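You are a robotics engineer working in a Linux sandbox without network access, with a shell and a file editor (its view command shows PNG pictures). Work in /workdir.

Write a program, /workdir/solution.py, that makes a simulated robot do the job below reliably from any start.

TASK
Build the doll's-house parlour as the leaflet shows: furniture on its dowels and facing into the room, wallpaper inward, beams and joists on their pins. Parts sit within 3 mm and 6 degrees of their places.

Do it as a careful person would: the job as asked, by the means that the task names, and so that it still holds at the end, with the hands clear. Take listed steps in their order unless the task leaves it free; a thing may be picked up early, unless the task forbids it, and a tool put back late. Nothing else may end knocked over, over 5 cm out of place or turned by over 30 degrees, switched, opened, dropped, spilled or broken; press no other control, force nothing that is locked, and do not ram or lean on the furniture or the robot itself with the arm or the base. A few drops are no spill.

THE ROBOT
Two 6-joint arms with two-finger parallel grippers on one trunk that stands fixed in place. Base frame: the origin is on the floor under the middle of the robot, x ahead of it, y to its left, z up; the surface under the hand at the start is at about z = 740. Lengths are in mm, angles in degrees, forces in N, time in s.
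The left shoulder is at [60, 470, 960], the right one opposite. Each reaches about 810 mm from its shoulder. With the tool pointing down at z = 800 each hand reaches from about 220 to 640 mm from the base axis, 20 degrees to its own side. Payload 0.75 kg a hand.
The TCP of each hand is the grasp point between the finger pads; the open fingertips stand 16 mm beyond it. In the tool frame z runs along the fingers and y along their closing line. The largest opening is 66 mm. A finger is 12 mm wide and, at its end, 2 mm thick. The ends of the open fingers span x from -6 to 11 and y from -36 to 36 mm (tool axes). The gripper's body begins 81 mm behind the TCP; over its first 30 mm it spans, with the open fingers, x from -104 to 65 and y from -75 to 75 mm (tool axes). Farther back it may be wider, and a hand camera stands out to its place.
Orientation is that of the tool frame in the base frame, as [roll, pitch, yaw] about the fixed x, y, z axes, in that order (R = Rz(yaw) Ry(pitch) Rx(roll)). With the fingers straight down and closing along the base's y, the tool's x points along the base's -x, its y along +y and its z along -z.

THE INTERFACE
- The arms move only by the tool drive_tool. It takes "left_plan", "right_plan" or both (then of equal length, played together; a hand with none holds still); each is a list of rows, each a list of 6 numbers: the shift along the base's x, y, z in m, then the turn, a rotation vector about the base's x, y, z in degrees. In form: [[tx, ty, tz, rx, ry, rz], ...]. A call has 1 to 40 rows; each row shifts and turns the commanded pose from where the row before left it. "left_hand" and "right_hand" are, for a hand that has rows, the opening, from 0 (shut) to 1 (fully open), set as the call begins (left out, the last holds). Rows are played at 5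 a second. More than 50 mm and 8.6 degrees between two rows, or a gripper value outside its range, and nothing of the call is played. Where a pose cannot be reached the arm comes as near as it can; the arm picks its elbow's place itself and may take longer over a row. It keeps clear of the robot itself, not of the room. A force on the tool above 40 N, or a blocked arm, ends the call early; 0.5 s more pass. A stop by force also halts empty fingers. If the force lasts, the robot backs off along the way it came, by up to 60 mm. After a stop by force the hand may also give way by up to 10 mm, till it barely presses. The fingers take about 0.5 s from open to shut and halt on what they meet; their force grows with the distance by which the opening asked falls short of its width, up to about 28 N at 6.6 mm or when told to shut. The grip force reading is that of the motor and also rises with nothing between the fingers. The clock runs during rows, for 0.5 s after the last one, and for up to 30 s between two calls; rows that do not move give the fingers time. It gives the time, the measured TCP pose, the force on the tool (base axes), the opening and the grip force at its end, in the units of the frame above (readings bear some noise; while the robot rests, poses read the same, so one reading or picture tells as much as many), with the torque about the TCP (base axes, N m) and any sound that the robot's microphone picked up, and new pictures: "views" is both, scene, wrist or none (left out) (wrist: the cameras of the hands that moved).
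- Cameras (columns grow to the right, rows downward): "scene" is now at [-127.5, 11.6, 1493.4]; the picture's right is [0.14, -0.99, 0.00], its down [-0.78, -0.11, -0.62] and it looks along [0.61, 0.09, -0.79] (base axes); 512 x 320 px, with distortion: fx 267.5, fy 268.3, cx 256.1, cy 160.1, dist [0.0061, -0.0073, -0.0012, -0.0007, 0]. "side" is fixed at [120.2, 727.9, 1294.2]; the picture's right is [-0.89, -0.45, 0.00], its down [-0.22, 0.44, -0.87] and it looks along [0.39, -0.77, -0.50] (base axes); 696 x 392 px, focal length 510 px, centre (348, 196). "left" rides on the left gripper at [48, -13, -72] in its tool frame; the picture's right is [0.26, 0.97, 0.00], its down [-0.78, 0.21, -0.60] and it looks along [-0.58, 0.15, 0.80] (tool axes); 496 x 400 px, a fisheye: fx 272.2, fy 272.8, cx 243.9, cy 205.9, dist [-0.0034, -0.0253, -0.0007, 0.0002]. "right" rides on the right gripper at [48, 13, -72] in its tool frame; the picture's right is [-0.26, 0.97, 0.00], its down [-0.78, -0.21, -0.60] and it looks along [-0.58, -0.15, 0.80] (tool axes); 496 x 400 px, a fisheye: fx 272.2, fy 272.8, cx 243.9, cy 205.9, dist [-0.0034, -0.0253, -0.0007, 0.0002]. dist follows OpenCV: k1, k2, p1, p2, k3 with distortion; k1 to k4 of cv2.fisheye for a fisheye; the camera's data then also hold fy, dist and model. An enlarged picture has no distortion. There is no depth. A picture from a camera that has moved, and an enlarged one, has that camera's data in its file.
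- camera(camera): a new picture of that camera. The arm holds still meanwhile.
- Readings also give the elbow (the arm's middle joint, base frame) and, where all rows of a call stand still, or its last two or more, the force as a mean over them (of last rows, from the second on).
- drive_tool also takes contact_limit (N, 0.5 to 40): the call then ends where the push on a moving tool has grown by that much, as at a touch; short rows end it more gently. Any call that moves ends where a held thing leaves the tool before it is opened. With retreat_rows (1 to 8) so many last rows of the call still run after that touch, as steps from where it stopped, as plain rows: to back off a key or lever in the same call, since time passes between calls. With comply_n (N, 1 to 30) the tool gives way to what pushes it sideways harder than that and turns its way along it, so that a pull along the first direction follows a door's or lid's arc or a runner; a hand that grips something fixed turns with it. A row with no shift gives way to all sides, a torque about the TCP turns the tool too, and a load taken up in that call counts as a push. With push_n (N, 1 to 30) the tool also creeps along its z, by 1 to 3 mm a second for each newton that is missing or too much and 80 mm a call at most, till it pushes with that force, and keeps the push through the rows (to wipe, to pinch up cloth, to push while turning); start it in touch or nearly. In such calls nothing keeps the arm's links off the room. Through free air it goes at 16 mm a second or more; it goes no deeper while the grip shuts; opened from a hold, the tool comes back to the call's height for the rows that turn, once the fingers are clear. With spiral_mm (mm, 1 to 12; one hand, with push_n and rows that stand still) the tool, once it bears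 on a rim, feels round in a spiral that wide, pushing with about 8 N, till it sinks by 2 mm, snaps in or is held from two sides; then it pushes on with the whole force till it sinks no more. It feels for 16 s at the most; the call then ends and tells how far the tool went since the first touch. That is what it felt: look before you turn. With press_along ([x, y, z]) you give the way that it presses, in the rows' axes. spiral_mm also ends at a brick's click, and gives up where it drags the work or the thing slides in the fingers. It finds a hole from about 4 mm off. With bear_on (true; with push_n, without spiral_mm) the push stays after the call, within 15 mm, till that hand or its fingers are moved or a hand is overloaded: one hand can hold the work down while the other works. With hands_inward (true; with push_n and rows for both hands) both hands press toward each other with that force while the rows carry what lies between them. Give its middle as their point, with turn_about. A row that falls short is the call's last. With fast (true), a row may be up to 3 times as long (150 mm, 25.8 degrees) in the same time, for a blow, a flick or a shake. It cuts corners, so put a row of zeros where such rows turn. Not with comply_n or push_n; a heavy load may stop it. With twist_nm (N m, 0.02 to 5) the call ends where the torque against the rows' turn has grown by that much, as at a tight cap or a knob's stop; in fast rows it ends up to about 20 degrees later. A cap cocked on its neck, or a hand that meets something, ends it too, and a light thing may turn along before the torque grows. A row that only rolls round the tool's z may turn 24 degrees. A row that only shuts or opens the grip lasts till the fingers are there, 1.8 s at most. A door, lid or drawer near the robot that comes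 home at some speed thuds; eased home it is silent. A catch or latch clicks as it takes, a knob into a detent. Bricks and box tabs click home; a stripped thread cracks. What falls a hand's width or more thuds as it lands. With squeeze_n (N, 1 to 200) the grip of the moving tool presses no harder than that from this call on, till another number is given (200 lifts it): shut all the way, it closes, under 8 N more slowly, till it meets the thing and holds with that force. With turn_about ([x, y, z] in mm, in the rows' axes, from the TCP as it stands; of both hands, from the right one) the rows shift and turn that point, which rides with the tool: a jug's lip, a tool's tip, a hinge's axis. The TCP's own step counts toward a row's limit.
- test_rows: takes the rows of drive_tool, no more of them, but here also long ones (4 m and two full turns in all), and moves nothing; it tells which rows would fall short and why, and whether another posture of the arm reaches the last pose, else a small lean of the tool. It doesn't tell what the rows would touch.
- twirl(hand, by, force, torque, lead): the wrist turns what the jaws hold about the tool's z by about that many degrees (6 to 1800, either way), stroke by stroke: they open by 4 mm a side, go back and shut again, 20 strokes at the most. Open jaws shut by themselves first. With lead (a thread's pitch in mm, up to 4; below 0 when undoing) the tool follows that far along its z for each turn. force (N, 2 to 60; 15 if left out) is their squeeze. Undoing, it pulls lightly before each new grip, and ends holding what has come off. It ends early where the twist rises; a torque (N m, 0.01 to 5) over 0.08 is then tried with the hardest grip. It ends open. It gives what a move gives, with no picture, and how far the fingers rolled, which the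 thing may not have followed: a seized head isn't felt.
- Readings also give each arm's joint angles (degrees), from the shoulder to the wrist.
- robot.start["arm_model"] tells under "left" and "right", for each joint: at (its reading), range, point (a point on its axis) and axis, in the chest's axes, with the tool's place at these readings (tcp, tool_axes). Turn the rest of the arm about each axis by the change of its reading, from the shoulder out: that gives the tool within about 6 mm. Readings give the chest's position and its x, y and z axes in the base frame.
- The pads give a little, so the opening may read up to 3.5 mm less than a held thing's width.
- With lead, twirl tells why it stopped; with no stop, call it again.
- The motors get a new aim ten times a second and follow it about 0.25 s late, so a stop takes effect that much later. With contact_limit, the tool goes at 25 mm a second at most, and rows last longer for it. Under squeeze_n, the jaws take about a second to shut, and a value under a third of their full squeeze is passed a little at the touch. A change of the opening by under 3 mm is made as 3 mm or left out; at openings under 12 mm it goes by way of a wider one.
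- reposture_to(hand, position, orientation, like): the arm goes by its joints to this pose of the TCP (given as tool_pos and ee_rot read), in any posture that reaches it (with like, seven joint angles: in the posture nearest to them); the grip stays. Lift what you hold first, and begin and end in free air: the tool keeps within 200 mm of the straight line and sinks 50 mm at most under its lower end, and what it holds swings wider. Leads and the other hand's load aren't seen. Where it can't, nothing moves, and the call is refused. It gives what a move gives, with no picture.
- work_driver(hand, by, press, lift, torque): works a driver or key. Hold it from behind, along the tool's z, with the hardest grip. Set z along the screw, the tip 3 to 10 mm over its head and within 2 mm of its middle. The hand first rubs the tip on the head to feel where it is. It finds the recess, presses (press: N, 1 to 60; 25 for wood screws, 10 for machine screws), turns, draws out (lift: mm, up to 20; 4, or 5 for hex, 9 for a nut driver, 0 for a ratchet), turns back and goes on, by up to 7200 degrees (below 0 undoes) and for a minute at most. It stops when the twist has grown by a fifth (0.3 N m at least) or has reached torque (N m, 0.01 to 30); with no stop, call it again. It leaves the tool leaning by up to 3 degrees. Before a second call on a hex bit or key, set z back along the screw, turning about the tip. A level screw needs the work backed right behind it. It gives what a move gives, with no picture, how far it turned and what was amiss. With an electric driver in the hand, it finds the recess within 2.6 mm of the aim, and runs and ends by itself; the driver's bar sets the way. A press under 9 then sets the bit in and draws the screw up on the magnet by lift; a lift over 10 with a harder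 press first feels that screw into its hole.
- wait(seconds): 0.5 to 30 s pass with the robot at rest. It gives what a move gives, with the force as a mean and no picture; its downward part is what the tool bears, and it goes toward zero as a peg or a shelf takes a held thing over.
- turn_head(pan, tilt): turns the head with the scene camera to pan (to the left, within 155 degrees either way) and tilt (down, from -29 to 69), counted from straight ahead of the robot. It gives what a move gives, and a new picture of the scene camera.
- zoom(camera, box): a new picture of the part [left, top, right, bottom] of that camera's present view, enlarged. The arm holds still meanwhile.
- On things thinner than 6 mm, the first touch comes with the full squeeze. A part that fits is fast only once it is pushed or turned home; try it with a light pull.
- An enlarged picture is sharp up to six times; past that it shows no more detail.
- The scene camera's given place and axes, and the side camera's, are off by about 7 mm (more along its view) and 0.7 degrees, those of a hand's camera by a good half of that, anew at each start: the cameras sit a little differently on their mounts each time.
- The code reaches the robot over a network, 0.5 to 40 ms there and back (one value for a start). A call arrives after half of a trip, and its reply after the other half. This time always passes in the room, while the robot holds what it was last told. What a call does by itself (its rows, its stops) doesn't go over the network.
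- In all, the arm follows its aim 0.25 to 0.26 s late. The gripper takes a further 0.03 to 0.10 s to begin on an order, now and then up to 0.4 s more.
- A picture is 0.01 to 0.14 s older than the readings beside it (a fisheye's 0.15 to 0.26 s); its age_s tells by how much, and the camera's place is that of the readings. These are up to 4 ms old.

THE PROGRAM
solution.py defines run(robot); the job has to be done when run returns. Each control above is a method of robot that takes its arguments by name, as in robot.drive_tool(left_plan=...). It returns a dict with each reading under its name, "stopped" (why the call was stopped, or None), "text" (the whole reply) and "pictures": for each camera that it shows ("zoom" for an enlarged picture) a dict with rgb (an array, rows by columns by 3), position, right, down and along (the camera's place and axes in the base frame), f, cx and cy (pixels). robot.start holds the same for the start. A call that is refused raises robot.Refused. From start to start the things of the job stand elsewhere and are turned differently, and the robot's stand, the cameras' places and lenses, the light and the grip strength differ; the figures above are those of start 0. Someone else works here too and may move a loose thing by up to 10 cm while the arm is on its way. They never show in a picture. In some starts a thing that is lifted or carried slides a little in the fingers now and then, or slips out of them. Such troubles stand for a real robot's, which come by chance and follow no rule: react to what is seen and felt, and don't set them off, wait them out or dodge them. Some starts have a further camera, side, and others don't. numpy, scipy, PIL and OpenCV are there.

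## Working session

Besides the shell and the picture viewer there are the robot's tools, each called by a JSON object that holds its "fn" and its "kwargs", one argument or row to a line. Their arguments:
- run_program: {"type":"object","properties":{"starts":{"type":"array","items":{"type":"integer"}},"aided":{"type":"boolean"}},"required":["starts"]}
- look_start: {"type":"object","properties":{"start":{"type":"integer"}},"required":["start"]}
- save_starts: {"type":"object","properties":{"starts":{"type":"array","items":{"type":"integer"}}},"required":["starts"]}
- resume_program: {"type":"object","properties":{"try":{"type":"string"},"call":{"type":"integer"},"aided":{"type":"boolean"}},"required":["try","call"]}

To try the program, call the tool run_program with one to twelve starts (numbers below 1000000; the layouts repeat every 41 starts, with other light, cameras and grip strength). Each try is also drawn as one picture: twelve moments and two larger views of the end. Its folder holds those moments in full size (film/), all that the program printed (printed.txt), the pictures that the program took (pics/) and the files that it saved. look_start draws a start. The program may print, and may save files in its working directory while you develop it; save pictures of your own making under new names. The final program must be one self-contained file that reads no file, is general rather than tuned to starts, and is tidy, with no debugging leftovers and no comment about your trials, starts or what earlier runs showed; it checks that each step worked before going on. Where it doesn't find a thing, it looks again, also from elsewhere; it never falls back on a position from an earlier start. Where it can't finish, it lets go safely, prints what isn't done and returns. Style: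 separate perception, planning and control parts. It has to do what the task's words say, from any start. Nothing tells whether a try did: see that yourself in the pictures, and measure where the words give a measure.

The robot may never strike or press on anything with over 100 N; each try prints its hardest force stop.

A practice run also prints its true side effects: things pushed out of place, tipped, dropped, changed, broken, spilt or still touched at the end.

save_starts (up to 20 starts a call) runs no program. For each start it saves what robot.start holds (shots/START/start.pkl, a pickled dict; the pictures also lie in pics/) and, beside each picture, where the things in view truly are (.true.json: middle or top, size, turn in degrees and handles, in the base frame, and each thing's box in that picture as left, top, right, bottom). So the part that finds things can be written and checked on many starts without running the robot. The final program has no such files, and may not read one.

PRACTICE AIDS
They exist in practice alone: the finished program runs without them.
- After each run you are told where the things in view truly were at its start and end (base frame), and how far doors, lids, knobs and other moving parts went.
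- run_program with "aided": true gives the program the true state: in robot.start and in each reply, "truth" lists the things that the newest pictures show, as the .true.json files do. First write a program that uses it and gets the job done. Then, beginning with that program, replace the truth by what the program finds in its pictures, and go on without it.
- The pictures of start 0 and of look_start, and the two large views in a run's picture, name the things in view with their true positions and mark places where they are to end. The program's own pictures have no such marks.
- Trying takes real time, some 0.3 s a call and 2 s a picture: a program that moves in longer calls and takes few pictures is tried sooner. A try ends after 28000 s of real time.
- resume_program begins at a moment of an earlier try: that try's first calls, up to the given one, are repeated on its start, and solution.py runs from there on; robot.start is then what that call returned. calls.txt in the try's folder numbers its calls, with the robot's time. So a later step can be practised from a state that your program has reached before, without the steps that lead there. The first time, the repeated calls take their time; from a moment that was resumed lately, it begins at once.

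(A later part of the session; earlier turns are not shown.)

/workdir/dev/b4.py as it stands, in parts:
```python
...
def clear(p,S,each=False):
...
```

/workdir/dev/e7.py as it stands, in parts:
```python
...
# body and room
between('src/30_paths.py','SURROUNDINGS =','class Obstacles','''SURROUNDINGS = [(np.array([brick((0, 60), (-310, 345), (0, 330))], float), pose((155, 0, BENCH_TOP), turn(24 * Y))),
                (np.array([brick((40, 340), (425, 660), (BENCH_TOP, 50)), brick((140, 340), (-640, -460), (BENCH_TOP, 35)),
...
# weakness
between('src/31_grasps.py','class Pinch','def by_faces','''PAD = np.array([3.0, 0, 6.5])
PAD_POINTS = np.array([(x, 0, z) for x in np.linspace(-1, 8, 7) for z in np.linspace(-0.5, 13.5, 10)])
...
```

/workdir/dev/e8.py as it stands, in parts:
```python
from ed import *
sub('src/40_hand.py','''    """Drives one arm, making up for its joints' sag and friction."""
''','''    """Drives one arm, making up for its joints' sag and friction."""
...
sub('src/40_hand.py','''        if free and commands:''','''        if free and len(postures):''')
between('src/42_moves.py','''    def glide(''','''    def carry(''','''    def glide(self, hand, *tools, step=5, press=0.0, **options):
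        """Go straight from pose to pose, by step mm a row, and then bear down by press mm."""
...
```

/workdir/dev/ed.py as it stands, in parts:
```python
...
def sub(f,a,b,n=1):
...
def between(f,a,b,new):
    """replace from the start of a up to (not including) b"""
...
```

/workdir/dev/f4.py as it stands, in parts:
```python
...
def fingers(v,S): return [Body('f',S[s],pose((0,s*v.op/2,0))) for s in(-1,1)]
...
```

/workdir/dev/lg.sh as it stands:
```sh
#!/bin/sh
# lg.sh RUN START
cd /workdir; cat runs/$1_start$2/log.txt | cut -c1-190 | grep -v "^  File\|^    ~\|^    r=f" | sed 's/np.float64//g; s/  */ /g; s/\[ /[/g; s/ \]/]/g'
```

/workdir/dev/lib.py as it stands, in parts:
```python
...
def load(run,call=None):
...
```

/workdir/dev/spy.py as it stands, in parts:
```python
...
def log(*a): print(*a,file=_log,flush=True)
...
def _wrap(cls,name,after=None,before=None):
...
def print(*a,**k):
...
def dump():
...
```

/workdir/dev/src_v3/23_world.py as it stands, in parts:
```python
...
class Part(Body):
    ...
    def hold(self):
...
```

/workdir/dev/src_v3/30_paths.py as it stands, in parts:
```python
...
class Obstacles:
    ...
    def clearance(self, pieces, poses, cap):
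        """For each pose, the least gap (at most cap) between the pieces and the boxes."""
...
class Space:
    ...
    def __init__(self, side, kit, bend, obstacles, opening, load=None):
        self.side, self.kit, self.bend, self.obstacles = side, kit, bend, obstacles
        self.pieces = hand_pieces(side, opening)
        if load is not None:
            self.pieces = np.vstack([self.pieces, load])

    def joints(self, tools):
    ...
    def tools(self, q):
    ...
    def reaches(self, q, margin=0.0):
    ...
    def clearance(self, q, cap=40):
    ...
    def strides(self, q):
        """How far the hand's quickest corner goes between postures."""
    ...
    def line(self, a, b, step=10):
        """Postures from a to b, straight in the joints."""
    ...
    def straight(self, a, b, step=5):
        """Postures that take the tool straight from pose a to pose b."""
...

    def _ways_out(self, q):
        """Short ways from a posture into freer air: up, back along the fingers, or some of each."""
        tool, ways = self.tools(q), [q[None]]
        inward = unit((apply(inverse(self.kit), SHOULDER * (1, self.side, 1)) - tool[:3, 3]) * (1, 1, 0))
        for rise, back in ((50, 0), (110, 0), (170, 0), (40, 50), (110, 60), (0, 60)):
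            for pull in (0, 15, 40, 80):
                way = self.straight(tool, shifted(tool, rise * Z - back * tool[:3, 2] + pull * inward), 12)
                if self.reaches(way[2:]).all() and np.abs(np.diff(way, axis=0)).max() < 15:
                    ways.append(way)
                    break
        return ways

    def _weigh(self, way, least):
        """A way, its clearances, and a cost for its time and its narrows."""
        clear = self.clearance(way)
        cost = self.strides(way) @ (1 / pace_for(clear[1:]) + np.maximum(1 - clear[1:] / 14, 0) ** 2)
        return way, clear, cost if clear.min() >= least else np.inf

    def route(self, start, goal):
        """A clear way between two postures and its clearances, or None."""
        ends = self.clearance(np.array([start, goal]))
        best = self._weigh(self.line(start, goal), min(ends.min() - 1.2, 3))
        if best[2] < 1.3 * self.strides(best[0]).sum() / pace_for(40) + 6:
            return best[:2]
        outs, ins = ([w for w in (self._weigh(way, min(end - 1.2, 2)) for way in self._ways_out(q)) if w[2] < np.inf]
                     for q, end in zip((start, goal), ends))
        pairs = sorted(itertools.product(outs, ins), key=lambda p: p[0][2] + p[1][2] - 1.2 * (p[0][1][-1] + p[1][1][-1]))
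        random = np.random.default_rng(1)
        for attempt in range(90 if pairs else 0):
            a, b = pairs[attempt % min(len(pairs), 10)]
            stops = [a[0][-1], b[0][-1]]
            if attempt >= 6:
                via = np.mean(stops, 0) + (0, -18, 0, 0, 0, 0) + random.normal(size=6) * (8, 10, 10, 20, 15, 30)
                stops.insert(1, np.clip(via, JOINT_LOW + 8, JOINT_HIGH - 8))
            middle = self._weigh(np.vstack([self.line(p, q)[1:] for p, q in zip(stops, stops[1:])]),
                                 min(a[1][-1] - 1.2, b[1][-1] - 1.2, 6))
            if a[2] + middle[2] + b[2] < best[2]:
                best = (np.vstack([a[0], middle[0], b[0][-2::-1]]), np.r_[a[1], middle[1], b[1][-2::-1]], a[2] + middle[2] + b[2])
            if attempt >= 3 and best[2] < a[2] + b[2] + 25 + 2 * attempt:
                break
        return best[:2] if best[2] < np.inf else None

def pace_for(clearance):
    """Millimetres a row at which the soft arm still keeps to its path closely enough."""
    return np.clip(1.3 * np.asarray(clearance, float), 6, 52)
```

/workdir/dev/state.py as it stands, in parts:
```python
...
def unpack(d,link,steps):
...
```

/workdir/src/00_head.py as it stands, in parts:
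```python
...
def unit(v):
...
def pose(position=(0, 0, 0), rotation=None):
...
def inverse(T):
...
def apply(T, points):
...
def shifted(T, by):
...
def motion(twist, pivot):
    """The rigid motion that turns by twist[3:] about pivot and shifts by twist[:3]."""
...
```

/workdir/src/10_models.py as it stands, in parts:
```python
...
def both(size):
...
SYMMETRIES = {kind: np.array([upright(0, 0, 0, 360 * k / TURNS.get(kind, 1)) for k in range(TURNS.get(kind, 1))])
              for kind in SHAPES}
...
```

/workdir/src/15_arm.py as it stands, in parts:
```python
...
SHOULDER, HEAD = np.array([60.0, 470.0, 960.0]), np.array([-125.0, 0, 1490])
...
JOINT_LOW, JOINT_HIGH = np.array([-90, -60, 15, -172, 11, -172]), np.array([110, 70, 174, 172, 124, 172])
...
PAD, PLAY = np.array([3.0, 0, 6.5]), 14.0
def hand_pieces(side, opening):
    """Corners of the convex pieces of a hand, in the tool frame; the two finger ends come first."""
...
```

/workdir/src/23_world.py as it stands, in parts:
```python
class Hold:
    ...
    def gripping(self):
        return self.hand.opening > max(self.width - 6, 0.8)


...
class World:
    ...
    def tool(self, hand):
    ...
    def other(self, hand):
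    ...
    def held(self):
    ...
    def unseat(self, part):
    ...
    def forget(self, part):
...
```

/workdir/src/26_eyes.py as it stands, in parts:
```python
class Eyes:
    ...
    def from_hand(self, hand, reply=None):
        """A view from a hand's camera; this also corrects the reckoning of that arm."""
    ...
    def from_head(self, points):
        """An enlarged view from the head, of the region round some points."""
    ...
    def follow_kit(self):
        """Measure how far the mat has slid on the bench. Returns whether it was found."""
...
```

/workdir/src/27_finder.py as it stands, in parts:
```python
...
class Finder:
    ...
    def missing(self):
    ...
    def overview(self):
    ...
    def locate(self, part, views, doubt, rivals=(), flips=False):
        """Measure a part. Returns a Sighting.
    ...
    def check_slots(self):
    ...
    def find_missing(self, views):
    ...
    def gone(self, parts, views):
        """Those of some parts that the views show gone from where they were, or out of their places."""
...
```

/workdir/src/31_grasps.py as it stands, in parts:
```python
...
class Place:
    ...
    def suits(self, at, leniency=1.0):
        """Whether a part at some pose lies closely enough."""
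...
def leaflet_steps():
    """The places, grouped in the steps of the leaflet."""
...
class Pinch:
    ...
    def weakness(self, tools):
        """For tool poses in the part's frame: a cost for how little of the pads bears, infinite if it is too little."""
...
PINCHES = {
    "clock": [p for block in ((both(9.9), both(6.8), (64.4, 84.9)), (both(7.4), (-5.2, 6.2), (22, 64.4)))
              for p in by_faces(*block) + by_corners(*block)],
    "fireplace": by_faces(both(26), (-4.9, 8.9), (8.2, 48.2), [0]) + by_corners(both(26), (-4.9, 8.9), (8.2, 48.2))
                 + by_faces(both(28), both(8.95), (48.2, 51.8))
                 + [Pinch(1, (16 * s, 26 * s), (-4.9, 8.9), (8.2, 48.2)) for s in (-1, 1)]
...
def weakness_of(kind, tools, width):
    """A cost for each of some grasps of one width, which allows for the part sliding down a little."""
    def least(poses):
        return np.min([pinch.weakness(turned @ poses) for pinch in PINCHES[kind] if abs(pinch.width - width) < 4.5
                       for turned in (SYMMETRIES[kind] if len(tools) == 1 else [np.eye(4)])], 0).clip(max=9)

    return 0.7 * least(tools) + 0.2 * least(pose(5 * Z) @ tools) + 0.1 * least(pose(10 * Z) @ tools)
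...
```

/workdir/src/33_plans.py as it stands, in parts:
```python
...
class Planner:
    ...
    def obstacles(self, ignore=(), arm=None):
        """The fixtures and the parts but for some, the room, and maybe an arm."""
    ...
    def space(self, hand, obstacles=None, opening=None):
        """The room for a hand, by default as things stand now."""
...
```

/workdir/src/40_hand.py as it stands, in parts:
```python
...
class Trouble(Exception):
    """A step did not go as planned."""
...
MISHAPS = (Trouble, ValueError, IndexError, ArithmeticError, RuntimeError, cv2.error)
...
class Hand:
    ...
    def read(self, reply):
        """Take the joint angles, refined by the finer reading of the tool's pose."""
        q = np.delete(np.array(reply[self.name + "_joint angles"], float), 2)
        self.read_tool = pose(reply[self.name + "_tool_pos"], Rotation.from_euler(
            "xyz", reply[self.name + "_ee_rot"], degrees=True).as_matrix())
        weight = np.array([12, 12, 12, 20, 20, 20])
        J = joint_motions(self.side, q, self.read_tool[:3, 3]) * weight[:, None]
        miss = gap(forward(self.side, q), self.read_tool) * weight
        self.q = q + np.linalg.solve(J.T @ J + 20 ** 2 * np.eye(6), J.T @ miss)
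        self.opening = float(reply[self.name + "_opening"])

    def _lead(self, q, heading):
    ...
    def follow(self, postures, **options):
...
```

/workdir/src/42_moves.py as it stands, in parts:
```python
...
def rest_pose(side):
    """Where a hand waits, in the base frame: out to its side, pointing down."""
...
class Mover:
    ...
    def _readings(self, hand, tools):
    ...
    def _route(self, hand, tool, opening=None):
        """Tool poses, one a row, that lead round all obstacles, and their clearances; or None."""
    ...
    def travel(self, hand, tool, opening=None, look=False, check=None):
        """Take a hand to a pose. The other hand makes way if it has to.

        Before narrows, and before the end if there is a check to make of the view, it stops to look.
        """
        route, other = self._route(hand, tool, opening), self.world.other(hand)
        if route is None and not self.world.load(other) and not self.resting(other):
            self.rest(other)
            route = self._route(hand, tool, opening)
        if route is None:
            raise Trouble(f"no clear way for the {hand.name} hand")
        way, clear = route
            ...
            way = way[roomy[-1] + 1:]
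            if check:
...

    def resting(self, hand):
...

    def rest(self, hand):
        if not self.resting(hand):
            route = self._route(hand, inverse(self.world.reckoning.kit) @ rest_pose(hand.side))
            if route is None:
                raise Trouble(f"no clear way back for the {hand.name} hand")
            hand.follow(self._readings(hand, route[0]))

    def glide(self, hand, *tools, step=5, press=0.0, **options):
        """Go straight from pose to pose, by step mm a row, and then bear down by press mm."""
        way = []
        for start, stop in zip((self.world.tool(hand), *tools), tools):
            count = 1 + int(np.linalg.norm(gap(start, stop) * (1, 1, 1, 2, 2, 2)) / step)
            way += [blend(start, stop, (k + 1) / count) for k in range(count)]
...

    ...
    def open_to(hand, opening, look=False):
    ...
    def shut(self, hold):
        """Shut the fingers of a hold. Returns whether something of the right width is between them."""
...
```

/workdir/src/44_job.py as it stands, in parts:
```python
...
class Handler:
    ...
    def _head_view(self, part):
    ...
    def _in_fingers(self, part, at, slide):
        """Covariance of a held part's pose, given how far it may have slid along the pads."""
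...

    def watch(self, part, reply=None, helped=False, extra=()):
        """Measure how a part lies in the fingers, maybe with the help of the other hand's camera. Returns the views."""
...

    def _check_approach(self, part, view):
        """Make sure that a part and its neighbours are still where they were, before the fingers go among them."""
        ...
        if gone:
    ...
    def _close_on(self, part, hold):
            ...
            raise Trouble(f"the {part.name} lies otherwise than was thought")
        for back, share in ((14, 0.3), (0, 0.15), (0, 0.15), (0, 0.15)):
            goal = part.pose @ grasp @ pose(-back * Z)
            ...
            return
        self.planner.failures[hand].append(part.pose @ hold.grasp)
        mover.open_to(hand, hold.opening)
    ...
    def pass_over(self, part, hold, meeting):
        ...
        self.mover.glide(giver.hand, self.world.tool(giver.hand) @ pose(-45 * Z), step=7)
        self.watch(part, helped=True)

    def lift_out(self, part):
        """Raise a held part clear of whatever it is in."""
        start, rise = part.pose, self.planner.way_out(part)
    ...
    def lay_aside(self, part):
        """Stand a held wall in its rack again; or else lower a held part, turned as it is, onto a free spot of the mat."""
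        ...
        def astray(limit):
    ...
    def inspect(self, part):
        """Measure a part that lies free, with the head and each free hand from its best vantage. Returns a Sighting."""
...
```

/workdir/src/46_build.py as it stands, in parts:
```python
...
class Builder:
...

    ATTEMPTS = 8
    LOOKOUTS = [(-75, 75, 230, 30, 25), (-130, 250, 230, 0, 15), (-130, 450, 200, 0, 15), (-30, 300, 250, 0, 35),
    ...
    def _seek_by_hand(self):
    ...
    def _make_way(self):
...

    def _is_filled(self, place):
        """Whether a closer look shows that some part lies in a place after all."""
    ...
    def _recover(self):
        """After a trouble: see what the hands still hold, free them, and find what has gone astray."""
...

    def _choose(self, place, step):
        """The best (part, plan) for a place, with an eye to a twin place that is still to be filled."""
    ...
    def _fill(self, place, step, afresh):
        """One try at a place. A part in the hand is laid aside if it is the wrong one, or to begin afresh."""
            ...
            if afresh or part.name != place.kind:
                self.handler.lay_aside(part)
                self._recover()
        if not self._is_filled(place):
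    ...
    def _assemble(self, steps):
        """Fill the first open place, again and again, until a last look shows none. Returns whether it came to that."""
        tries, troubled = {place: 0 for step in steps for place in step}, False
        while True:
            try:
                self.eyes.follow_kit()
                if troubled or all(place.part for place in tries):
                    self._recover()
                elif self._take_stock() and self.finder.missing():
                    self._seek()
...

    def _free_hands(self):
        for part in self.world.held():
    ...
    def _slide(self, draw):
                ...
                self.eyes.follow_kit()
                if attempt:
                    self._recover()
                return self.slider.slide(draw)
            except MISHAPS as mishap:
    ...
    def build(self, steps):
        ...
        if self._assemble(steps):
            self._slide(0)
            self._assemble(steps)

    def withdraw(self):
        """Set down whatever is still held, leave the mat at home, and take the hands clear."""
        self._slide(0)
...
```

```bash
cd /workdir; dev/lg.sh 037 55 | grep -B12 -A12 "has been moved" | cut -c1-170; dev/lg.sh 037 60 | grep -B14 -A3 "fingers missed" | cut -c1-170; for s in 42 45 47 48 50 54 55 60 66 68; do echo $s $(dev/lg.sh 037 $s | grep "ENGAGE\|LOWER" | awk '{k=$2; if($3=="wall")v=$4; else v=$3; if($1=="ENGAGE"&&v=="False")printf "E:%s ",k; if($1=="LOWER"&&v=="False")printf "L:%s ",k}'); done
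```

```text
 fit#115 post held d [0.2 0.2 -0.1 0.3 -0.3 0.5] ('sh 0.56 b269', [97, 73, 62]) at [-65.5 -99.2 18.1] lean 0.5 yaw 90.5 ERR [-0.3 -0.5 0.1] tilt 0/1 yaw 91/91
 LOWER post True [-0.53 0.8 0.11 0.46 0.04 0.51] c438
 open l 24.5 -> 24.1 grip 0.1 F [2. -2. -0.]
 glide l by [-0.4 18.3 35.] err [-1.5 0.5 -3.6 0.4 0.4 -0.] F [-3. 3. -1.] op 24.1
 fit#116 post free d [-0.9 0.6 -0.1 0.1 0.1 0.7] ('sh 0.70 b491', [119, 79, 107]) at [-65.9 -99.4 17.9] lean 0.2 yaw 90.7 ERR [0.5 -0.4 -0.1] tilt 0/0 yaw 91/91
 FITTED post [-0.87 0.6 -0.07] lean 0.2 t 746 c443
 KIT True moved [-0.04 0.09 0.] at [-67.67 0.12 -0.08] F 0 0 c444
PART long wall c447 cpu 139 wall 951
 plan long wall 6.9 ['l w4 at[-13 0 99] tilt50 az-92'] 3.9s
 look l [-0.65 0.07 -0.36 0.22 0.11 -0.13] sd [0.5 0.54 0.51 0.08 0.09 0.07]
 GONE [('long wall', array([97., 272., 54.]))]
 rec16 long wall GONE ERR [7. 1.4 -0.2] tilt 2/5 yaw -90/-90
PRINT At the long wall: the long wall has been moved
 KIT True moved [0. 0.05 -0.01] at [-67.67 0.16 -0.09] F 0 0 c450
RECOVER c450
 open l 28.3 -> 28.1 grip 0.2 F [4. -0. 0.]
 open r 66.0 -> 65.8 grip 0.1 F [1. 1. -0.]
 fit#117 long wall free d [5.2 -1.5 0.2 -0.3 -3.9 0.6] ('sh 0.83 b155', [66]) at [94.1 270.7 0.2] lean 3.9 yaw -89.4 ERR [-0.5 -0.1 -0.2] tilt 4/5 yaw -89/-90
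PART long wall c462 cpu 143 wall 970
 plan long wall 7.1 ['l w4 at[-13 0 99] tilt50 az-86'] 2.8s
 travel l err [1.9 -1. 0.19 0.16 -0.02 -0.03] q [-2. 43. 74. 55. 74. 62.] t 775 c465
 fit#118 long wall free d [1.2 0.6 0.2 0.1 -1. -0.6] ('sh 0.90 b721', [102, 150]) at [95.3 271.3 0.4] lean 4.9 yaw -90.0 ERR [-0.3 0.5 -0.1] tilt 5/5 yaw -90/-90
 glide l by [-1.2 -13.5 -13.1] err [-0.7 0.5 -2.2 -0.1 -0. -0.1] F [0. -0. -1.] op 18.3
 fit#119 long wall free d [0.1 0.4 -0.2 -0.3 -0. 0.] ('sh 0.90 b284', [101]) at [95.4 271.7 0.2] lean 4.9 yaw -89.9 ERR [-0.2 1.1 -0.2] tilt 5/5 yaw -90/-90
 glide l by [1.5 -9.9 -7.5] err [-0.6 -0.7 0.8 -0. -0.1 -0.1] F [-3. -0. 0.] op 18.3
 look r [-0.07 0.03 -0.08 0. 0.02 0.] sd [0.49 0.37 0.64 0.08 0.12 0.08]
 fit#190 joist free d [-0.3 -0.2 0.5 0.6 -0. -0.1] ('sh 0.84 b267', [56, 43, 12]) at [-0.3 35.8 138.] lean 0.6 yaw -0.1 ERR [-0.7 -0.6 0.3] tilt 1/0 yaw -0/0
 FITTED joist [-0.33 -0.21 0.46] lean 0.6 t 1223 c744
 KIT True moved [-0. 0.08 0.] at [-86.41 -0.27 -0.09] F 0 0 c745
PART joist c747 cpu 219 wall 1627
 plan joist 8.3 ['r w13 at[-3 0 12] tilt40 az89'] 2.1s
 travel r err [1.69 -2.51 -2.21 0.17 0.09 0.02] q [9. 37. 99. 52. 53. 63.] t 1232 c750
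 fit#191 joist free d [-0.1 0.2 0.3 0. 0.9 0.6] ('sh 0.89 b347', [52, 56]) at [-36.7 -275.2 7.9] lean 0.6 yaw -89.7 ERR [-0.5 -0.4 0.3] tilt 1/0 yaw -90/-90
 glide r by [-1.1 15.6 -13.] err [1.8 -0.2 0.8 -0. -0.2 -0.6] F [1. 0. -1.] op 27.0
 fit#192 joist free d [0.1 0. -0.1 -0. -0.3 -0.1] ('sh 0.86 b188', [53]) at [-36.6 -275.2 7.9] lean 0.4 yaw -89.7 ERR [-0.5 -0.4 0.2] tilt 0/0 yaw -90/-90
 glide r by [-1.9 9.3 -11.5] err [1.3 -0.4 0.9 0. -0. -0.2] F [2. -0. -0.] op 27.0
 fit#193 joist free d [0.1 0.1 -0. -0.1 -0.1 0.] ('sh 0.86 b190', [56]) at [-36.5 -275.1 7.8] lean 0.2 yaw -89.7 ERR [-0.4 -0.3 0.2] tilt 0/0 yaw -90/-90
 open r 27.0 -> 27.0 grip 0.2 F [1. 0. -0.]
 glide r by [0.2 -21.9 26.] err [-3.3 0.7 -0.6 0.1 0.1 0.4] F [-0. 0. -1.] op 27.0
PRINT At the joist: the fingers missed the joist
 KIT True moved [0.01 -0.03 0.01] at [-86.4 -0.3 -0.09] F 0 0 c756
RECOVER c756
 open l 29.8 -> 29.9 grip 0.1 F [1. -0. -2.]
42 E:dresser E:door
45 E:fireplace E:long
47 E:table E:window
48 E:long
50
54 E:dresser E:table E:long E:long E:window E:door
55
60 E:post
66 E:window
68 E:post L:long
```

```bash
cd /workdir/dev; cat > t1.py <<'E'
from lib import *
steps=leaflet_steps();B=unpack(pickle.load(open('/workdir/runs/037_start66/st/114.pkl','rb')),None,steps)
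w,P,M=B.world,B.planner,B.mover
h=w.hands[0];sp=P.space(h);q=sp.joints(w.tool(h));print(h.q,q,w.tool(h),sp.clearance(q),JOINT_LOW,JOINT_HIGH)
for way in sp._ways_out(q): print(len(way),sp.tools(way[-1])[:3,3],sp.clearance(way).round())
goal=sp.joints(inverse(w.reckoning.kit)@rest_pose(1));print(goal,sp.clearance(goal));print(sp.clearance(sp.line(q,goal)).round())
t=time.time();print(sp.route(q,goal) is None,time.time()-t)
print(w.hands[1].q)
E
OMP_NUM_THREADS=1 python3 t1.py; dev/lg.sh 037 66 2>/dev/null; cd ..; dev/lg.sh 037 66 | awk '/PART dresser/{f=1} /PART clock/{f=0} f' | cut -c1-170 | tail -n +90 | grep -v "fit#\|look" | head -50
```

```text
[ 70.03  52.19  65.33 -97.47  43.31 -59.39] [  71.18   52.92   65.05 -101.35   42.04  -60.27] [[   0.23   -0.47    0.85 -157.78]
 [  -0.07   -0.88   -0.47  -55.97]
 [   0.97    0.04   -0.23  158.98]
 [   0.      0.      0.      1.  ]] [6.52] [ -90  -60   15 -172   11 -172] [110  70 174 172 124 172]
1 [-157.78  -55.97  158.98] [7.]
6 [-157.78  -55.97  208.98] [  7.   7.   7.  -1. -11. -14.]
11 [-157.78  -55.97  268.98] [  7.   7.   6.  -4. -14. -16. -27. -34. -43. -45. -42.]
16 [-157.78  -55.97  328.98] [  7.   7.   6.  -5. -14. -18. -29. -36. -46. -47. -38. -27. -24. -14.  -3.   8.]
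7 [-200.45  -32.62  210.57] [ 7. 14. 16. 14. 12. 10. 10.]
13 [-208.98  -27.95  282.89] [  7.  11.  10.   4.   1.  -6.  -8. -15. -20. -24. -19. -14. -10.]
7 [-208.98  -27.95  172.89] [ 7. 16. 25. 32. 33. 25. 16.]
[ -2.69 -16.77 111.52  -0.    85.26  -2.69] [40.]
[  7.   6.   5.   5.   4.  -3. -10. -16. -18. -25. -32. -38. -39. -39. -33. -28. -22. -18. -17. -13. -12.  -6.   3.  14.  19.  20.  23.  24.  28.  32.  36.  39.  40.
  40.  40.  40.  40.  40.  40.  40.  40.  40.  40.  40.  40.  40.  40.  40.  40.  40.  40.  40.  40.  40.  40.  40.  40.  40.  40.  40.  40.  40.  40.  40.  40.  40.
  40.  40.  40.  40.  40.  40.  40.  40.  40.  40.  40.  40.  40.  40.  40.  40.  40.  40.  40.  40.  40.  40.  40.  40.  40.  40.  40.  40.  40.  40.  40.  40.  40.
  40.]
True 0.2908470630645752
[  44.5    59.28   45.03  -37.58   39.32 -127.2 ]
PART dresser c119 cpu 77 wall 385
 plan dresser 2.5 ['r w47 at[-1 8 68] tilt49 az13'] 0.4s
 fit dresser [52. 61. 18.] c119
 travel r err [0.24 -0.59 -2.53 0.04 -0.04 0.26] q [45. 60. 44. -37. 40. -128.] t 252 c120
PRINT At the dresser: no clear way for the left hand
 KIT True moved [0. -0. -0.] at [-0. 0.07 0.03] F 0 0 c122
RECOVER c122
 open l 57.5 -> 57.4 grip 0.1 F [-0. 1. -0.]
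PART dresser c123 cpu 78 wall 391
 LAY ASIDE dresser c123
 travel r err [0.51 1.85 1.02 0.47 -0.31 0.17] q [40. 58. 51. -39. 97. -61.] t 262 c124
 glide r by [-0.5 -1.8 -16.] err [-0.4 0.5 0.1 -0.2 0.1 -0.] F [0. -0. -0.] op 45.2
 open r 54.2 -> 54.3 grip 0.1 F [-0. 0. -0.]
 glide r by [-6. 26.7 27.4] err [-0.5 -0.5 0.5 -0.3 0.2 -0.4] F [-4. -4. -1.] op 54.3
RECOVER c128
 open l 66.0 -> 65.4 grip 0.0 F [1. -2. 0.]
PRINT At the dresser: no clear way back for the left hand
 KIT True moved [0.01 0.01 0.] at [0.01 0.08 0.03] F 0 0 c130
RECOVER c130
 open l 66.0 -> 65.4 grip 0.2 F [1. -2. -0.]
PART dresser c131 cpu 80 wall 406
 plan dresser 4.8 ['r w47 at[0 4 64] tilt50 az-76'] 0.6s
 travel r err [1.66 -0.67 0.71 -0.03 -0.1 -0.] q [43. 62. 42. -39. 103. -61.] t 275 c132
 glide r by [1.4 -14.2 -15.] err [0.4 1.7 0. 0. 0. 0.2] F [3. 3. -0.] op 61.2
 glide r by [2.1 -12. -8.9] err [-0.7 0.4 -2.7 -0.1 0.1 0.1] F [1. 2. -2.] op 61.2
 glide r by [0.7 -0.5 2.9] err [-0.5 0.1 -1.1 -0. 0.1 0.1] F [0. 1. 0.] op 61.2
 open r 0 -> 46.0 grip 19.9 F [0. -1. 0.]
 open r 0 -> 46.0 grip 19.5 F [-0. 0. 0.]
 closed right 47.2 46.0 c138
 glide r by [-0.7 3. 30.6] err [-0.7 -0.8 0.9 -0.3 0.2 -0.3] F [-3. -2. 0.] op 44.8
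 SLIDE dresser tool axes [-17.34 -0.15 13.17 3.77 5.7 -3.56] down [-0.77 -0.01 0.64] c140
 plan dresser 14.1 ['r w47 at[0 6 85] tilt50 az-77'] 1.0s
 fit dresser [52. 61. 18.] c140
 travel r err [-1.86 0.64 1.56 0.27 -0.16 0.19] q [45. 64. 30. -29. 54. -133.] t 297 c142
PRINT At the dresser: no clear way for the left hand
 KIT True moved [-0.02 0.03 0.01] at [-0.01 0.11 0.04] F 0 0 c144
RECOVER c144
 open l 66.0 -> 65.4 grip 0.2 F [-0. 0. -0.]
PART dresser c145 cpu 84 wall 434
 plan dresser 14.9 ['r w47 at[0 6 85] tilt45 az8', 'l w18 at[-16 0 7] tilt90 az-90', 'r w47 at[-1 7 69] tilt50 az13'] 1.4s
 travel r err [0.51 1.54 0.52 -0.11 -0.27 0.05] q [14. 25. 127. 115. 62. 49.] t 316 c148
 travel l err [-1.61 -1.19 -1.28 0.08 0.19 0.28] q [71. 51. 71. -82. 37. -98.] t 320 c149
 glide l by [16.3 -8.8 -8.1] err [-0. 0.4 -0.5 0. -0.2 -0.] F [0. -1. 0.] op 31.5
 glide l by [10.4 -7.2 -6.6] err [2. 1.2 1.9 0.1 0.1 0.2] F [-2. 4. 0.] op 31.5
 glide l by [-2.3 -1.1 -2.] err [1.3 -0.8 -0.2 -0.2 -0.3 -0.1] F [0. -1. 0.] op 31.5
 open l 0 -> 17.5 grip 20.2 F [0. -0. -1.]
 open l 0 -> 17.5 grip 20.1 F [1. -2. -1.]
 closed left 17.8 17.5 c156
 open r 57.2 -> 57.8 grip 0.1 F [0. -0. -0.]
 glide r by [-12.8 -41.4 12.] err [-0.7 -0.2 1.5 0.4 -0.1 -0.3] F [-0. 0. 0.] op 57.8
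```

```bash
cd /workdir; for s in 42 45 47 48 50 54 55 60 66 68; do echo "== $s"; dev/lg.sh 037 $s | awk '/^PART/{k=$2; if(k=="post")exit} / closed/{printf "%s:%s/%s ",k,$3,$4} /SLIDE [a-z]/{printf "[%s] ",$0}'; echo; done; echo; for s in 42 45 47 48 50 54 55 60 66 68; do dev/lg.sh 037 $s | grep "SLIDE [a-z]" | sed "s/^/$s/" ; done
```

```text
== 42
fireplace:56.0/54.7 [ SLIDE fireplace tool axes [0.92 -0.61 -2.89 0.68 0.74 0.3] down [-0.34 -0.01 0.94] c46] dresser:46.0/44.9 clock:11.4/10.9 table:42.0/38.1 [ SLIDE table tool axes [-0.33 -0.21 -4.19 0.9 0.33 0.32] down [-0.34 0.01 0.94] c157] armchair:33.6/33.0 
== 45
fireplace:56.0/55.0 dresser:47.2/46.0 dresser:46.0/44.9 clock:14.8/14.0 table:42.0/40.2 [ SLIDE table tool axes [-1.28 0.05 0.57 -0.27 5.42 0.2] down [0.5 -0.01 0.86] c199] armchair:6.6/5.9 
== 47
fireplace:52.0/54.9 dresser:47.2/44.9 clock:11.4/11.1 table:42.0/39.3 armchair:6.6/6.0 
== 48
fireplace:17.0/15.7 dresser:46.0/44.8 dresser:47.2/45.9 clock:14.8/13.8 table:42.0/40.2 armchair:6.6/5.7 
== 50
fireplace:17.9/17.0 fireplace:13.8/13.1 fireplace:17.0/15.7 dresser:17.8/16.6 dresser:46.0/44.8 clock:18.7/17.6 clock:18.7/17.6 table:42.0/40.0 armchair:6.6/5.8 
== 54
fireplace:13.8/12.9 dresser:46.0/45.2 dresser:17.8/17.1 clock:14.8/14.1 table:42.0/40.3 [ SLIDE table tool axes [0.68 0.26 1.32 -0.07 -11.05 -0.08] down [0.5 0.04 0.86] c205] armchair:6.6/6.1 
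== 55
fireplace:17.9/17.1 fireplace:17.0/15.7 dresser:46.0/44.9 dresser:46.0/45.2 clock:14.8/13.9 table:42.0/40.3 armchair:6.6/5.8 
== 60
fireplace:13.8/13.0 fireplace:17.0/15.8 dresser:17.8/16.9 dresser:46.0/45.0 clock:24.0/23.0 table:42.0/40.7 armchair:6.6/5.8 
== 66
fireplace:52.0/50.9 dresser:46.0/44.8 dresser:17.8/17.5 dresser:47.2/45.2 dresser:47.2/46.0 [ SLIDE dresser tool axes [-17.34 -0.15 13.17 3.77 5.7 -3.56] down [-0.77 -0.01 0.64] c140] dresser:17.8/17.5 dresser:47.2/45.2 clock:13.6/12.9 table:42.0/39.1 armchair:33.6/33.4 
== 68
fireplace:17.9/16.9 dresser:46.0/44.9 dresser:17.8/16.8 clock:11.4/10.9 table:42.0/40.0 armchair:6.6/7.0 [ SLIDE armchair tool axes [3.62 -0.25 -4.51 -0.25 -3.55 0.31] down [-0.48 -0.04 0.88] c203] 

42 SLIDE fireplace tool axes [0.92 -0.61 -2.89 0.68 0.74 0.3] down [-0.34 -0.01 0.94] c46
42 SLIDE table tool axes [-0.33 -0.21 -4.19 0.9 0.33 0.32] down [-0.34 0.01 0.94] c157
42 SLIDE long wall tool axes [3.41 0.2 1.04 0.2 -0.32 -0.41] down [0.9 -0.38 0.23] c421
45 SLIDE table tool axes [-1.28 0.05 0.57 -0.27 5.42 0.2] down [0.5 -0.01 0.86] c199
45 SLIDE door wall tool axes [4.04 0.49 -0.28 0.1 -2.3 0.09] down [-0.94 -0.26 0.2] c567
45 SLIDE joist tool axes [-2.33 0.41 1.33 0.61 3.52 -0.58] down [-0.77 -0.02 0.64] c715
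45 SLIDE joist tool axes [2.73 -0.56 -2.16 -0.88 -3.36 0.29] down [-0.73 -0.01 0.68] c721
48 SLIDE long wall tool axes [-1.84 0.1 -2.6 -0.08 -0.14 -0.29] down [0.5 0.08 0.86] c433
48 SLIDE long wall tool axes [1.62 0.47 3.87 0.32 3. 0.36] down [0.56 -0.11 0.82] c437
48 SLIDE door wall tool axes [0.4 -0.17 -2.61 0.03 -0.05 0.09] down [0.34 -0. 0.94] c560
48 SLIDE door wall tool axes [0.97 0.05 2.33 0.09 0.01 -0.01] down [0.35 0.01 0.94] c570
50 SLIDE window wall tool axes [-1.15 0.09 3.58 -0.09 5.88 0.26] down [-0.49 -0. 0.87] c571
50 SLIDE beam tool axes [-0. -0.07 2.46 0.64 -4.13 1.3] down [-0.48 -0.53 0.7] c680
54 SLIDE table tool axes [0.68 0.26 1.32 -0.07 -11.05 -0.08] down [0.5 0.04 0.86] c205
54 SLIDE post tool axes [1.9 0.41 -3.28 0.09 0.1 -0.16] down [-0.87 0.02 0.5] c335
54 SLIDE long wall tool axes [1.94 -0.6 -1.73 0.17 0.23 0.28] down [-0.77 -0.01 0.63] c446
54 SLIDE long wall tool axes [-2.92 0.83 3.27 0. -0.41 -0.02] down [-0.77 -0.02 0.64] c448
54 SLIDE long wall tool axes [-2.57 0.58 1.98 0.04 -0.11 0.03] down [-0.76 -0.01 0.65] c469
54 SLIDE long wall tool axes [3.49 -0.56 -2.46 0.13 0.44 0.12] down [-0.76 -0.01 0.65] c478
54 SLIDE long wall tool axes [0.3 -0.67 -3.57 0.04 0.2 -0.24] down [-0.76 -0.01 0.65] c486
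54 SLIDE beam tool axes [-1.19 -0.13 2.2 -0.03 -0.12 -0.39] down [0.67 -0.47 0.57] c644
55 SLIDE post tool axes [0.55 0.15 0.78 -1.84 -0.28 -3.85] down [0.34 -0.02 0.94] c306
60 SLIDE window wall tool axes [-0.66 -0.19 3.99 -0.35 0.5 0.19] down [-0.49 -0.01 0.87] c513
60 SLIDE window wall tool axes [0.19 -0.16 -2.65 0.05 -0.38 -0.31] down [-0.49 -0.01 0.87] c517
66 SLIDE dresser tool axes [-17.34 -0.15 13.17 3.77 5.7 -3.56] down [-0.77 -0.01 0.64] c140
66 SLIDE window wall tool axes [-3.67 -0.05 12.11 0.79 0.58 0.41] down [-0.64 -0.08 0.77] c589
66 SLIDE window wall tool axes [1.55 0.38 4.74 0.31 -7.32 0.3] down [-0.64 -0.02 0.77] c593
66 SLIDE window wall tool axes [-2.02 -0.25 -3.43 -0.76 7.82 -1.41] down [-0.74 -0.03 0.67] c602
66 SLIDE door wall tool axes [1.75 -0.7 4.98 -0.48 -0.69 0.14] down [0.35 -0. 0.94] c675
68 SLIDE armchair tool axes [3.62 -0.25 -4.51 -0.25 -3.55 0.31] down [-0.48 -0.04 0.88] c203
68 SLIDE long wall tool axes [-2.14 0.29 1.27 -0.55 -0.08 -0.39] down [-0.78 0. 0.63] c449
```

```bash
cd /workdir; cat dev/ed.py; cat src/00_head.py | sed -n 1,120p; grep -n "_recover\|_take_stock\|_make_way\|\.gripping" src/*.py dev/spy.py dev/rec.py
```

```text
import re
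def sub(f,a,b,n=1):
    f='/workdir/'+f;s=open(f).read(); assert a in s,(f,a); assert n==0 or s.count(a)==1,(f,a,s.count(a)); open(f,'w').write(s.replace(a,b))
def between(f,a,b,new):
    """replace from the start of a up to (not including) b"""
    f='/workdir/'+f;s=open(f).read();i=s.index(a);j=s.index(b,i+1) if b else len(s);open(f,'w').write(s[:i]+new+s[j:])
"""Build the doll's-house parlour with two arms.

The file has four parts: geometry and models, perception, planning and control.
Lengths are in mm and angles in degrees; a pose is a 4 x 4 matrix.
"""
import contextlib
import copy
import itertools

import cv2
import numpy as np
from scipy.ndimage import gaussian_filter1d, maximum_filter1d
from scipy.spatial import ConvexHull
from scipy.spatial.transform import Rotation

# ======================================================================================
# Geometry
# ======================================================================================

X, Y, Z = np.eye(3)


def unit(v):
    v = np.asarray(v, float)
    return v / np.maximum(np.linalg.norm(v, axis=-1, keepdims=True), 1e-12)


def turn(vector):
    """Rotation matrix of a rotation vector in degrees."""
    return cv2.Rodrigues(np.radians(np.asarray(vector, float)))[0]


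def turn_vector(matrix):
    return Rotation.from_matrix(matrix[:3, :3]).as_rotvec(degrees=True)


def pose(position=(0, 0, 0), rotation=None):
    T = np.eye(4)
    T[:3, 3] = position
    if rotation is not None:
        T[:3, :3] = rotation
    return T


def upright(x, y, z, yaw):
    return pose((x, y, z), turn(yaw * Z))


def inverse(T):
    return pose(-T[:3, :3].T @ T[:3, 3], T[:3, :3].T)


def apply(T, points):
    return np.asarray(points, float) @ T[:3, :3].T + T[:3, 3]


def shifted(T, by):
    return pose(T[:3, 3] + by, T[:3, :3])


def motion(twist, pivot):
    """The rigid motion that turns by twist[3:] about pivot and shifts by twist[:3]."""
    R = turn(twist[3:])
    return pose(pivot + twist[:3] - R @ pivot, R)


def level_motion(old, new):
    """The motion on a level surface that takes two points to two others."""
    a, b = (complex(*(pair[1] - pair[0])[:2]) for pair in (old, new))
    return motion(np.r_[(new - old).mean(0) * (1, 1, 0), np.angle(b / a, deg=True) * Z], old.mean(0))


def twist_of(M, pivot):
    return np.r_[apply(M, pivot) - pivot, turn_vector(M)]


def gap(A, B):
    """Shift and turn, in the outer frame, that lead from pose A to pose B."""
    return np.r_[B[:3, 3] - A[:3, 3], turn_vector(B[:3, :3] @ A[:3, :3].T)]


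def blend(A, B, share):
    step = gap(A, B) * share
    return pose(A[:3, 3] + step[:3], turn(step[3:]) @ A[:3, :3])


def yaw_of(T):
    return np.degrees(np.arctan2(T[1, 0], T[0, 0]))


def lean_of(T):
    return np.degrees(np.arccos(np.clip(T[2, 2], -1, 1)))


def slab(z, xs, ys):
    return [(x, y, z) for x in xs for y in ys]


def brick(xs, ys, zs):
    return slab(zs[0], xs, ys) + slab(zs[1], xs, ys)


class Solid:
    """A convex piece of one colour. Trust says how well its edges match the real thing."""

    def __init__(self, points, colour, trust=1.0):
        self.points, self.colour, self.trust = np.asarray(points, float), colour, trust


def box(xs, ys, zs, colour, trust=1.0):
    return Solid(list(itertools.product(xs, ys, zs)), colour, trust)


def lathe(x, y, profile, colour, trust=1.0, sides=12):
    """A round piece about an upright axis; profile lists (radius, height)."""
    a = np.arange(sides) * 2 * np.pi / sides
    grow = 2 / (1 + np.cos(np.pi / sides))
    return Solid([(x + grow * r * np.cos(t), y + grow * r * np.sin(t), z)
                  for r, z in profile for t in a], colour, trust)

src/44_job.py:34:        if not part.hold.gripping:
src/46_build.py:60:            self._make_way()
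src/46_build.py:62:    def _make_way(self):
src/46_build.py:69:        self._make_way()
src/46_build.py:80:    def _take_stock(self):
src/46_build.py:84:            self._make_way()
src/46_build.py:102:    def _recover(self):
src/46_build.py:105:            if part.hold.gripping:
src/46_build.py:113:        self._take_stock()
src/46_build.py:137:                self._recover()
src/46_build.py:149:                    self._recover()
src/46_build.py:150:                elif self._take_stock() and self.finder.missing():
src/46_build.py:175:                    self._recover()
dev/spy.py:61:_wrap(Builder,'_recover',None,lambda s:(dump(),log('RECOVER','c%d'%_S['calls'])))
```

```bash
cd /workdir; rm -rf dev/src_v4; cp -r src dev/src_v4; cd dev; cat > e1.py <<'E'
from ed import *
# routes
sub('src/30_paths.py','''        self.pieces = hand_pieces(side, opening)
        if load is not None:
            self.pieces = np.vstack([self.pieces, load])
''','''        self.pieces, self.swung = hand_pieces(side, opening), None
        if load is not None:
            self.pieces = np.vstack([self.pieces, load])
            self.swung = np.vstack([apply(motion(np.r_[0, 0, 0, angle * Y], PAD), load) for angle in both(12)])
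''')
between('src/30_paths.py','    def _ways_out(self, q):','def pace_for','''    def _ways_out(self, q):
        """Short ways from a posture into freer air: up, back along the fingers, toward the shoulder, or some of each."""
        tool, ways = self.tools(q), [q[None]]
        inward = unit((apply(inverse(self.kit), SHOULDER * (1, self.side, 1)) - tool[:3, 3]) * (1, 1, 0))
        for rise, back, pull in ((50, 0, 0), (110, 0, 0), (170, 0, 0), (40, 50, 0), (110, 60, 0), (0, 60, 0), (0, 40, 110)):
            for more in (0, 15, 40, 80):
                way = self.straight(tool, shifted(tool, rise * Z - back * tool[:3, 2] + (pull + more) * inward), 12)
                if self.reaches(way[2:]).all() and np.abs(np.diff(way, axis=0)).max() < 15:
                    ways.append(way)
                    break
        return ways

    def _weigh(self, way, least):
        """A way, its clearances, and a cost for its time and its narrows, which allows for a load that swings in the fingers."""
        room = clear = self.clearance(way)
        if clear.min() < least:
            return way, clear, np.inf
        if self.swung is not None:
            room = np.minimum(clear, self.obstacles.clearance(self.swung, self.tools(way), 34) + 6)
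        narrows = np.maximum(1 - room[1:] / 14, 0) ** 2 + 0.3 * (1 - room[1:] / 40) ** 2
        return way, clear, self.strides(way) @ (1 / pace_for(clear[1:]) + narrows)

    def route(self, start, goal):
        """A clear way between two postures and its clearances, or None."""
        ends = self.clearance(np.array([start, goal]))
        best = self._weigh(self.line(start, goal), min(ends.min() - 1.2, 3))
        if best[2] < 1.3 * self.strides(best[0]).sum() / pace_for(40) + 6:
            return best[:2]
        outs, ins = ([w for w in (self._weigh(way, min(end - 1.2, 2)) for way in self._ways_out(q)) if w[2] < np.inf]
                     for q, end in zip((start, goal), ends))
        pairs = sorted(itertools.product(outs, ins), key=lambda p: p[0][2] + p[1][2] - 1.6 * (p[0][1][-1] + p[1][1][-1]))[:14]
        random = np.random.default_rng(1)
        for attempt, (a, b) in zip(range(100), itertools.cycle(pairs)):
            stops = [a[0][-1], b[0][-1]]
            if attempt >= len(pairs):
                via = np.mean(stops, 0) + (0, -15, 0, 0, 0, 0) + random.normal(size=6) * (10, 12, 10, 20, 15, 30)
                stops.insert(1, np.clip(via, JOINT_LOW + 8, JOINT_HIGH - 8))
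            middle = self._weigh(np.vstack([self.line(p, q)[1:] for p, q in zip(stops, stops[1:])]),
                                 min(a[1][-1] - 1.2, b[1][-1] - 1.2, 6))
            if a[2] + middle[2] + b[2] < best[2]:
                best = (np.vstack([a[0], middle[0], b[0][-2::-1]]), np.r_[a[1], middle[1], b[1][-2::-1]], a[2] + middle[2] + b[2])
            if attempt >= 5 and best[2] < pairs[0][0][2] + pairs[0][1][2] + 20 + attempt / 2:
                break
        return best[:2] if best[2] < np.inf else None


''')
# rest
between('src/42_moves.py','    def rest(self, hand):','    def glide','''    def rest(self, hand):
        """Take an empty hand out to its side, if it has a clear way there."""
        if not self.world.load(hand) and not self.resting(hand):
            route = self._route(hand, inverse(self.world.reckoning.kit) @ rest_pose(hand.side))
            if route:
                hand.follow(self._readings(hand, route[0]))

    def make_way(self):
        for hand in 2 * self.world.hands:
            self.rest(hand)

''')
sub('src/42_moves.py','''        if route is None and not self.world.load(other) and not self.resting(other):''','''        if route is None and not self.resting(other):''')
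sub('src/40_hand.py','''        self.opening = float(reply[self.name + "_opening"])
''','''        self.opening, self.pinching = float(reply[self.name + "_opening"]), reply[self.name + "_gripper_force"] > 5
''')
sub('src/23_world.py','return self.hand.opening > max(self.width - 6, 0.8)','return self.hand.opening > 0.8')
sub('src/31_grasps.py','''        return np.min([pinch.weakness(turned @ poses) for pinch in PINCHES[kind] if abs(pinch.width - width) < 4.5
                       for turned in (SYMMETRIES[kind] if len(tools) == 1 else [np.eye(4)])], 0).clip(max=9)
''','''        return np.min([np.full(len(tools), 9)]
                      + [pinch.weakness(turned @ poses) for pinch in PINCHES[kind] if abs(pinch.width - width) < 4.5
                         for turned in (SYMMETRIES[kind] if len(tools) == 1 else [np.eye(4)])], 0)
''')
# handler
between('src/44_job.py','    def watch(self','    def _check_approach','''    def _rolled(self, part):
        """The poses of a part that was held by two edges, and has rolled so that the pads bear on its faces."""
        closing, pads = part.hold.grasp[:3, 1], apply(part.hold.grasp, PAD)
        skew = np.degrees(np.arctan2(closing[1], closing[0])) % 90
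        if not 8 < skew < 82 or abs(closing[2]) > 0.5 or part.hold.hand.opening > part.hold.width - 3:
            return []
        return [part.pose @ motion(np.r_[0, 0, 0, angle * Z], pads) for angle in (skew, skew - 90)]

    def watch(self, part, reply=None, helped=False, extra=()):
        """Measure how a part lies in the fingers, maybe with the help of the other hand's camera. Returns the views."""
        hand = part.holder
        if not part.hold.gripping:
            raise Trouble(f"the {part.name} has slipped from the fingers")
        views = [self.eyes.from_hand(hand, reply), self._head_view(part), *extra]
        if helped:
            views.append(self.eyes.from_hand(self.world.other(hand)))
        tool, thoughts = self.world.tool(hand), [part.pose] + self._rolled(part)
        closing, pads = tool[:3, 1], apply(tool, PAD)
        for slides in self.SLIDES:
            rivals = [motion(np.r_[drop * (closing[2] * closing - Z), angle * closing], pads) @ thought
                      for angle, drop in slides for thought in thoughts]
            sighting = self.finder.locate(part, views, self._in_fingers(part, part.pose, 0.9),
                                          [(at, self._in_fingers(part, at, 3.5)) for at in rivals], slides is self.SLIDES[-1])
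            if sighting.clear:
                break
        if sighting.absent:
            raise Trouble(f"the {part.name} does not show in the {hand.name} hand")
        if hand.opening < part.hold.width - 4.5:
            part.hold.width = hand.opening + 1
        return views

''')
between('src/44_job.py','        for back, share in ((14, 0.3)','        self.planner.failures[hand].append(part.pose @ hold.grasp)','''        for back, share in ((14, 0.3), *[(0, 0.15)] * 4):
            self.finder.locate(part, [self.eyes.from_hand(hand, mover.glide(hand, part.pose @ grasp @ pose(-back * Z), look=True))], doubt * share)
            reached = inverse(part.pose) @ self.world.tool(hand)
            off = apply(inverse(grasp) @ reached, PAD) - PAD
            loss = weakness_of(part.name, (reached @ pose(-off[1] * Y))[None], hold.width)[0] - hold.weakness
            if (np.abs(off) < (1.8, 1.3, 1.8)).all() and loss < 2:
                break
        if abs(off[1]) < 5 and loss < 3 and mover.shut(hold):
            return
''')
sub('src/44_job.py','''        self.watch(part, helped=True)

    def lift_out''','''        self.watch(part, helped=True)
        self.mover.rest(giver.hand)

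    def lift_out''')
# builder
between('src/46_build.py','            self._make_way()\n\n    def _make_way','    def _is_filled','''            self.mover.make_way()

    def _seek(self):
        """Look for the parts that are missing: with the head, and then with the hands."""
        if self.finder.missing():
            self.finder.check_slots()
            self.finder.find_missing(self.finder.overview())
        if self.finder.missing():
            self._seek_by_hand()

    def _take_stock(self):
        """Forget the parts that the head sees gone. Those that were set get a closer look first."""
        parts = [part for part in self.world.parts if not part.holder]
        bands = [[part for part in parts if np.clip(round(part.middle[1] / 280), -1, 1) == band] for band in (-1, 0, 1)]
        for group in filter(None, bands):
            for part in self.finder.gone(group, [self.eyes.from_head(np.vstack([p.corners for p in group]))]):
                if not part.place or self.handler.inspect(part).absent:
                    self.world.forget(part)
                elif not part.place.suits(part.pose, 1.3):
                    self.world.unseat(part)

''')
between('src/46_build.py','    def _recover(self):','    def _choose','''    def _review(self):
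        """See what the hands still hold, take them out of the way, and find what has gone astray."""
        self.eyes.follow_kit()
        for part in self.world.held():
            if part.hold.gripping:
                self.handler.lift_out(part)
            else:
                self.world.forget(part)
        for hand in self.world.hands:
            if hand.pinching and not self.world.load(hand):
                self.mover.open_to(hand, hand.opening + 10)
        self.mover.make_way()
        self._take_stock()
        self._seek()

''')
sub('src/46_build.py','''                self.handler.lay_aside(part)
                self._recover()''','''                self.handler.lay_aside(part)
                self._review()''')
between('src/46_build.py','        tries, troubled =','    def _free_hands','''        tries = {place: 0 for step in steps for place in step}
        while True:
            try:
                self._review()
            except MISHAPS as mishap:
                print(f"While looking round: {mishap}")
            place, step = next(((place, step) for step in steps for place in step if not place.part), (None, None))
            if place is None or tries[place] >= self.ATTEMPTS:
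                return place is None
            tries[place] += 1
            try:
                self._fill(place, step, tries[place] % 3 == 0)
            except MISHAPS as mishap:
                print(f"At the {place.kind}: {mishap}")

''')
sub('src/46_build.py','''                self.eyes.follow_kit()
                if attempt:
                    self._recover()
''','''                if attempt:
                    self._review()
''')
sub('src/46_build.py','ATTEMPTS = 8','ATTEMPTS = 10')
sub('src/46_build.py','''        self._slide(0)
        for hand in self.world.hands:
            with contextlib.suppress(*MISHAPS):
                self.mover.rest(hand)
''','''        self._slide(0)
        with contextlib.suppress(*MISHAPS):
            self.mover.make_way()
''')
sub('dev/spy.py',"_wrap(Builder,'_recover',None,lambda s:(dump(),log('RECOVER','c%d'%_S['calls'])))","_wrap(Builder,'_review',None,lambda s:(dump(),log('REVIEW','c%d'%_S['calls'])))\ndef _rt(r,st,s,h,T,*a):\n    if r is None: log('  NO ROUTE',h.name)\n    else: log('  route',h.name[0],len(r[1]),'rows clear',r[1][::max(len(r[1])//12,1)].round().astype(int),'%.1fs'%(time.time()-st))\n_wrap(Mover,'_route',_rt,lambda *a:time.time())")
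E
python3 e1.py; cd ..; grep -n "def shut" -A6 src/42_moves.py; grep -n "PAD = \|PAD," src/10_models.py src/15_arm.py | head
```

```text
95:    def shut(self, hold):
96-        """Shut the fingers of a hold. Returns whether something of the right width is between them."""
97-        for _ in range(2):
98-            self.open_to(hold.hand, 0)
99-        return max(hold.width - 5, 0.8) < hold.hand.opening < hold.width + 4.5
100-
101-    def release(self, *holds):
src/15_arm.py:76:PAD, PLAY = np.array([3.0, 0, 6.5]), 14.0
```

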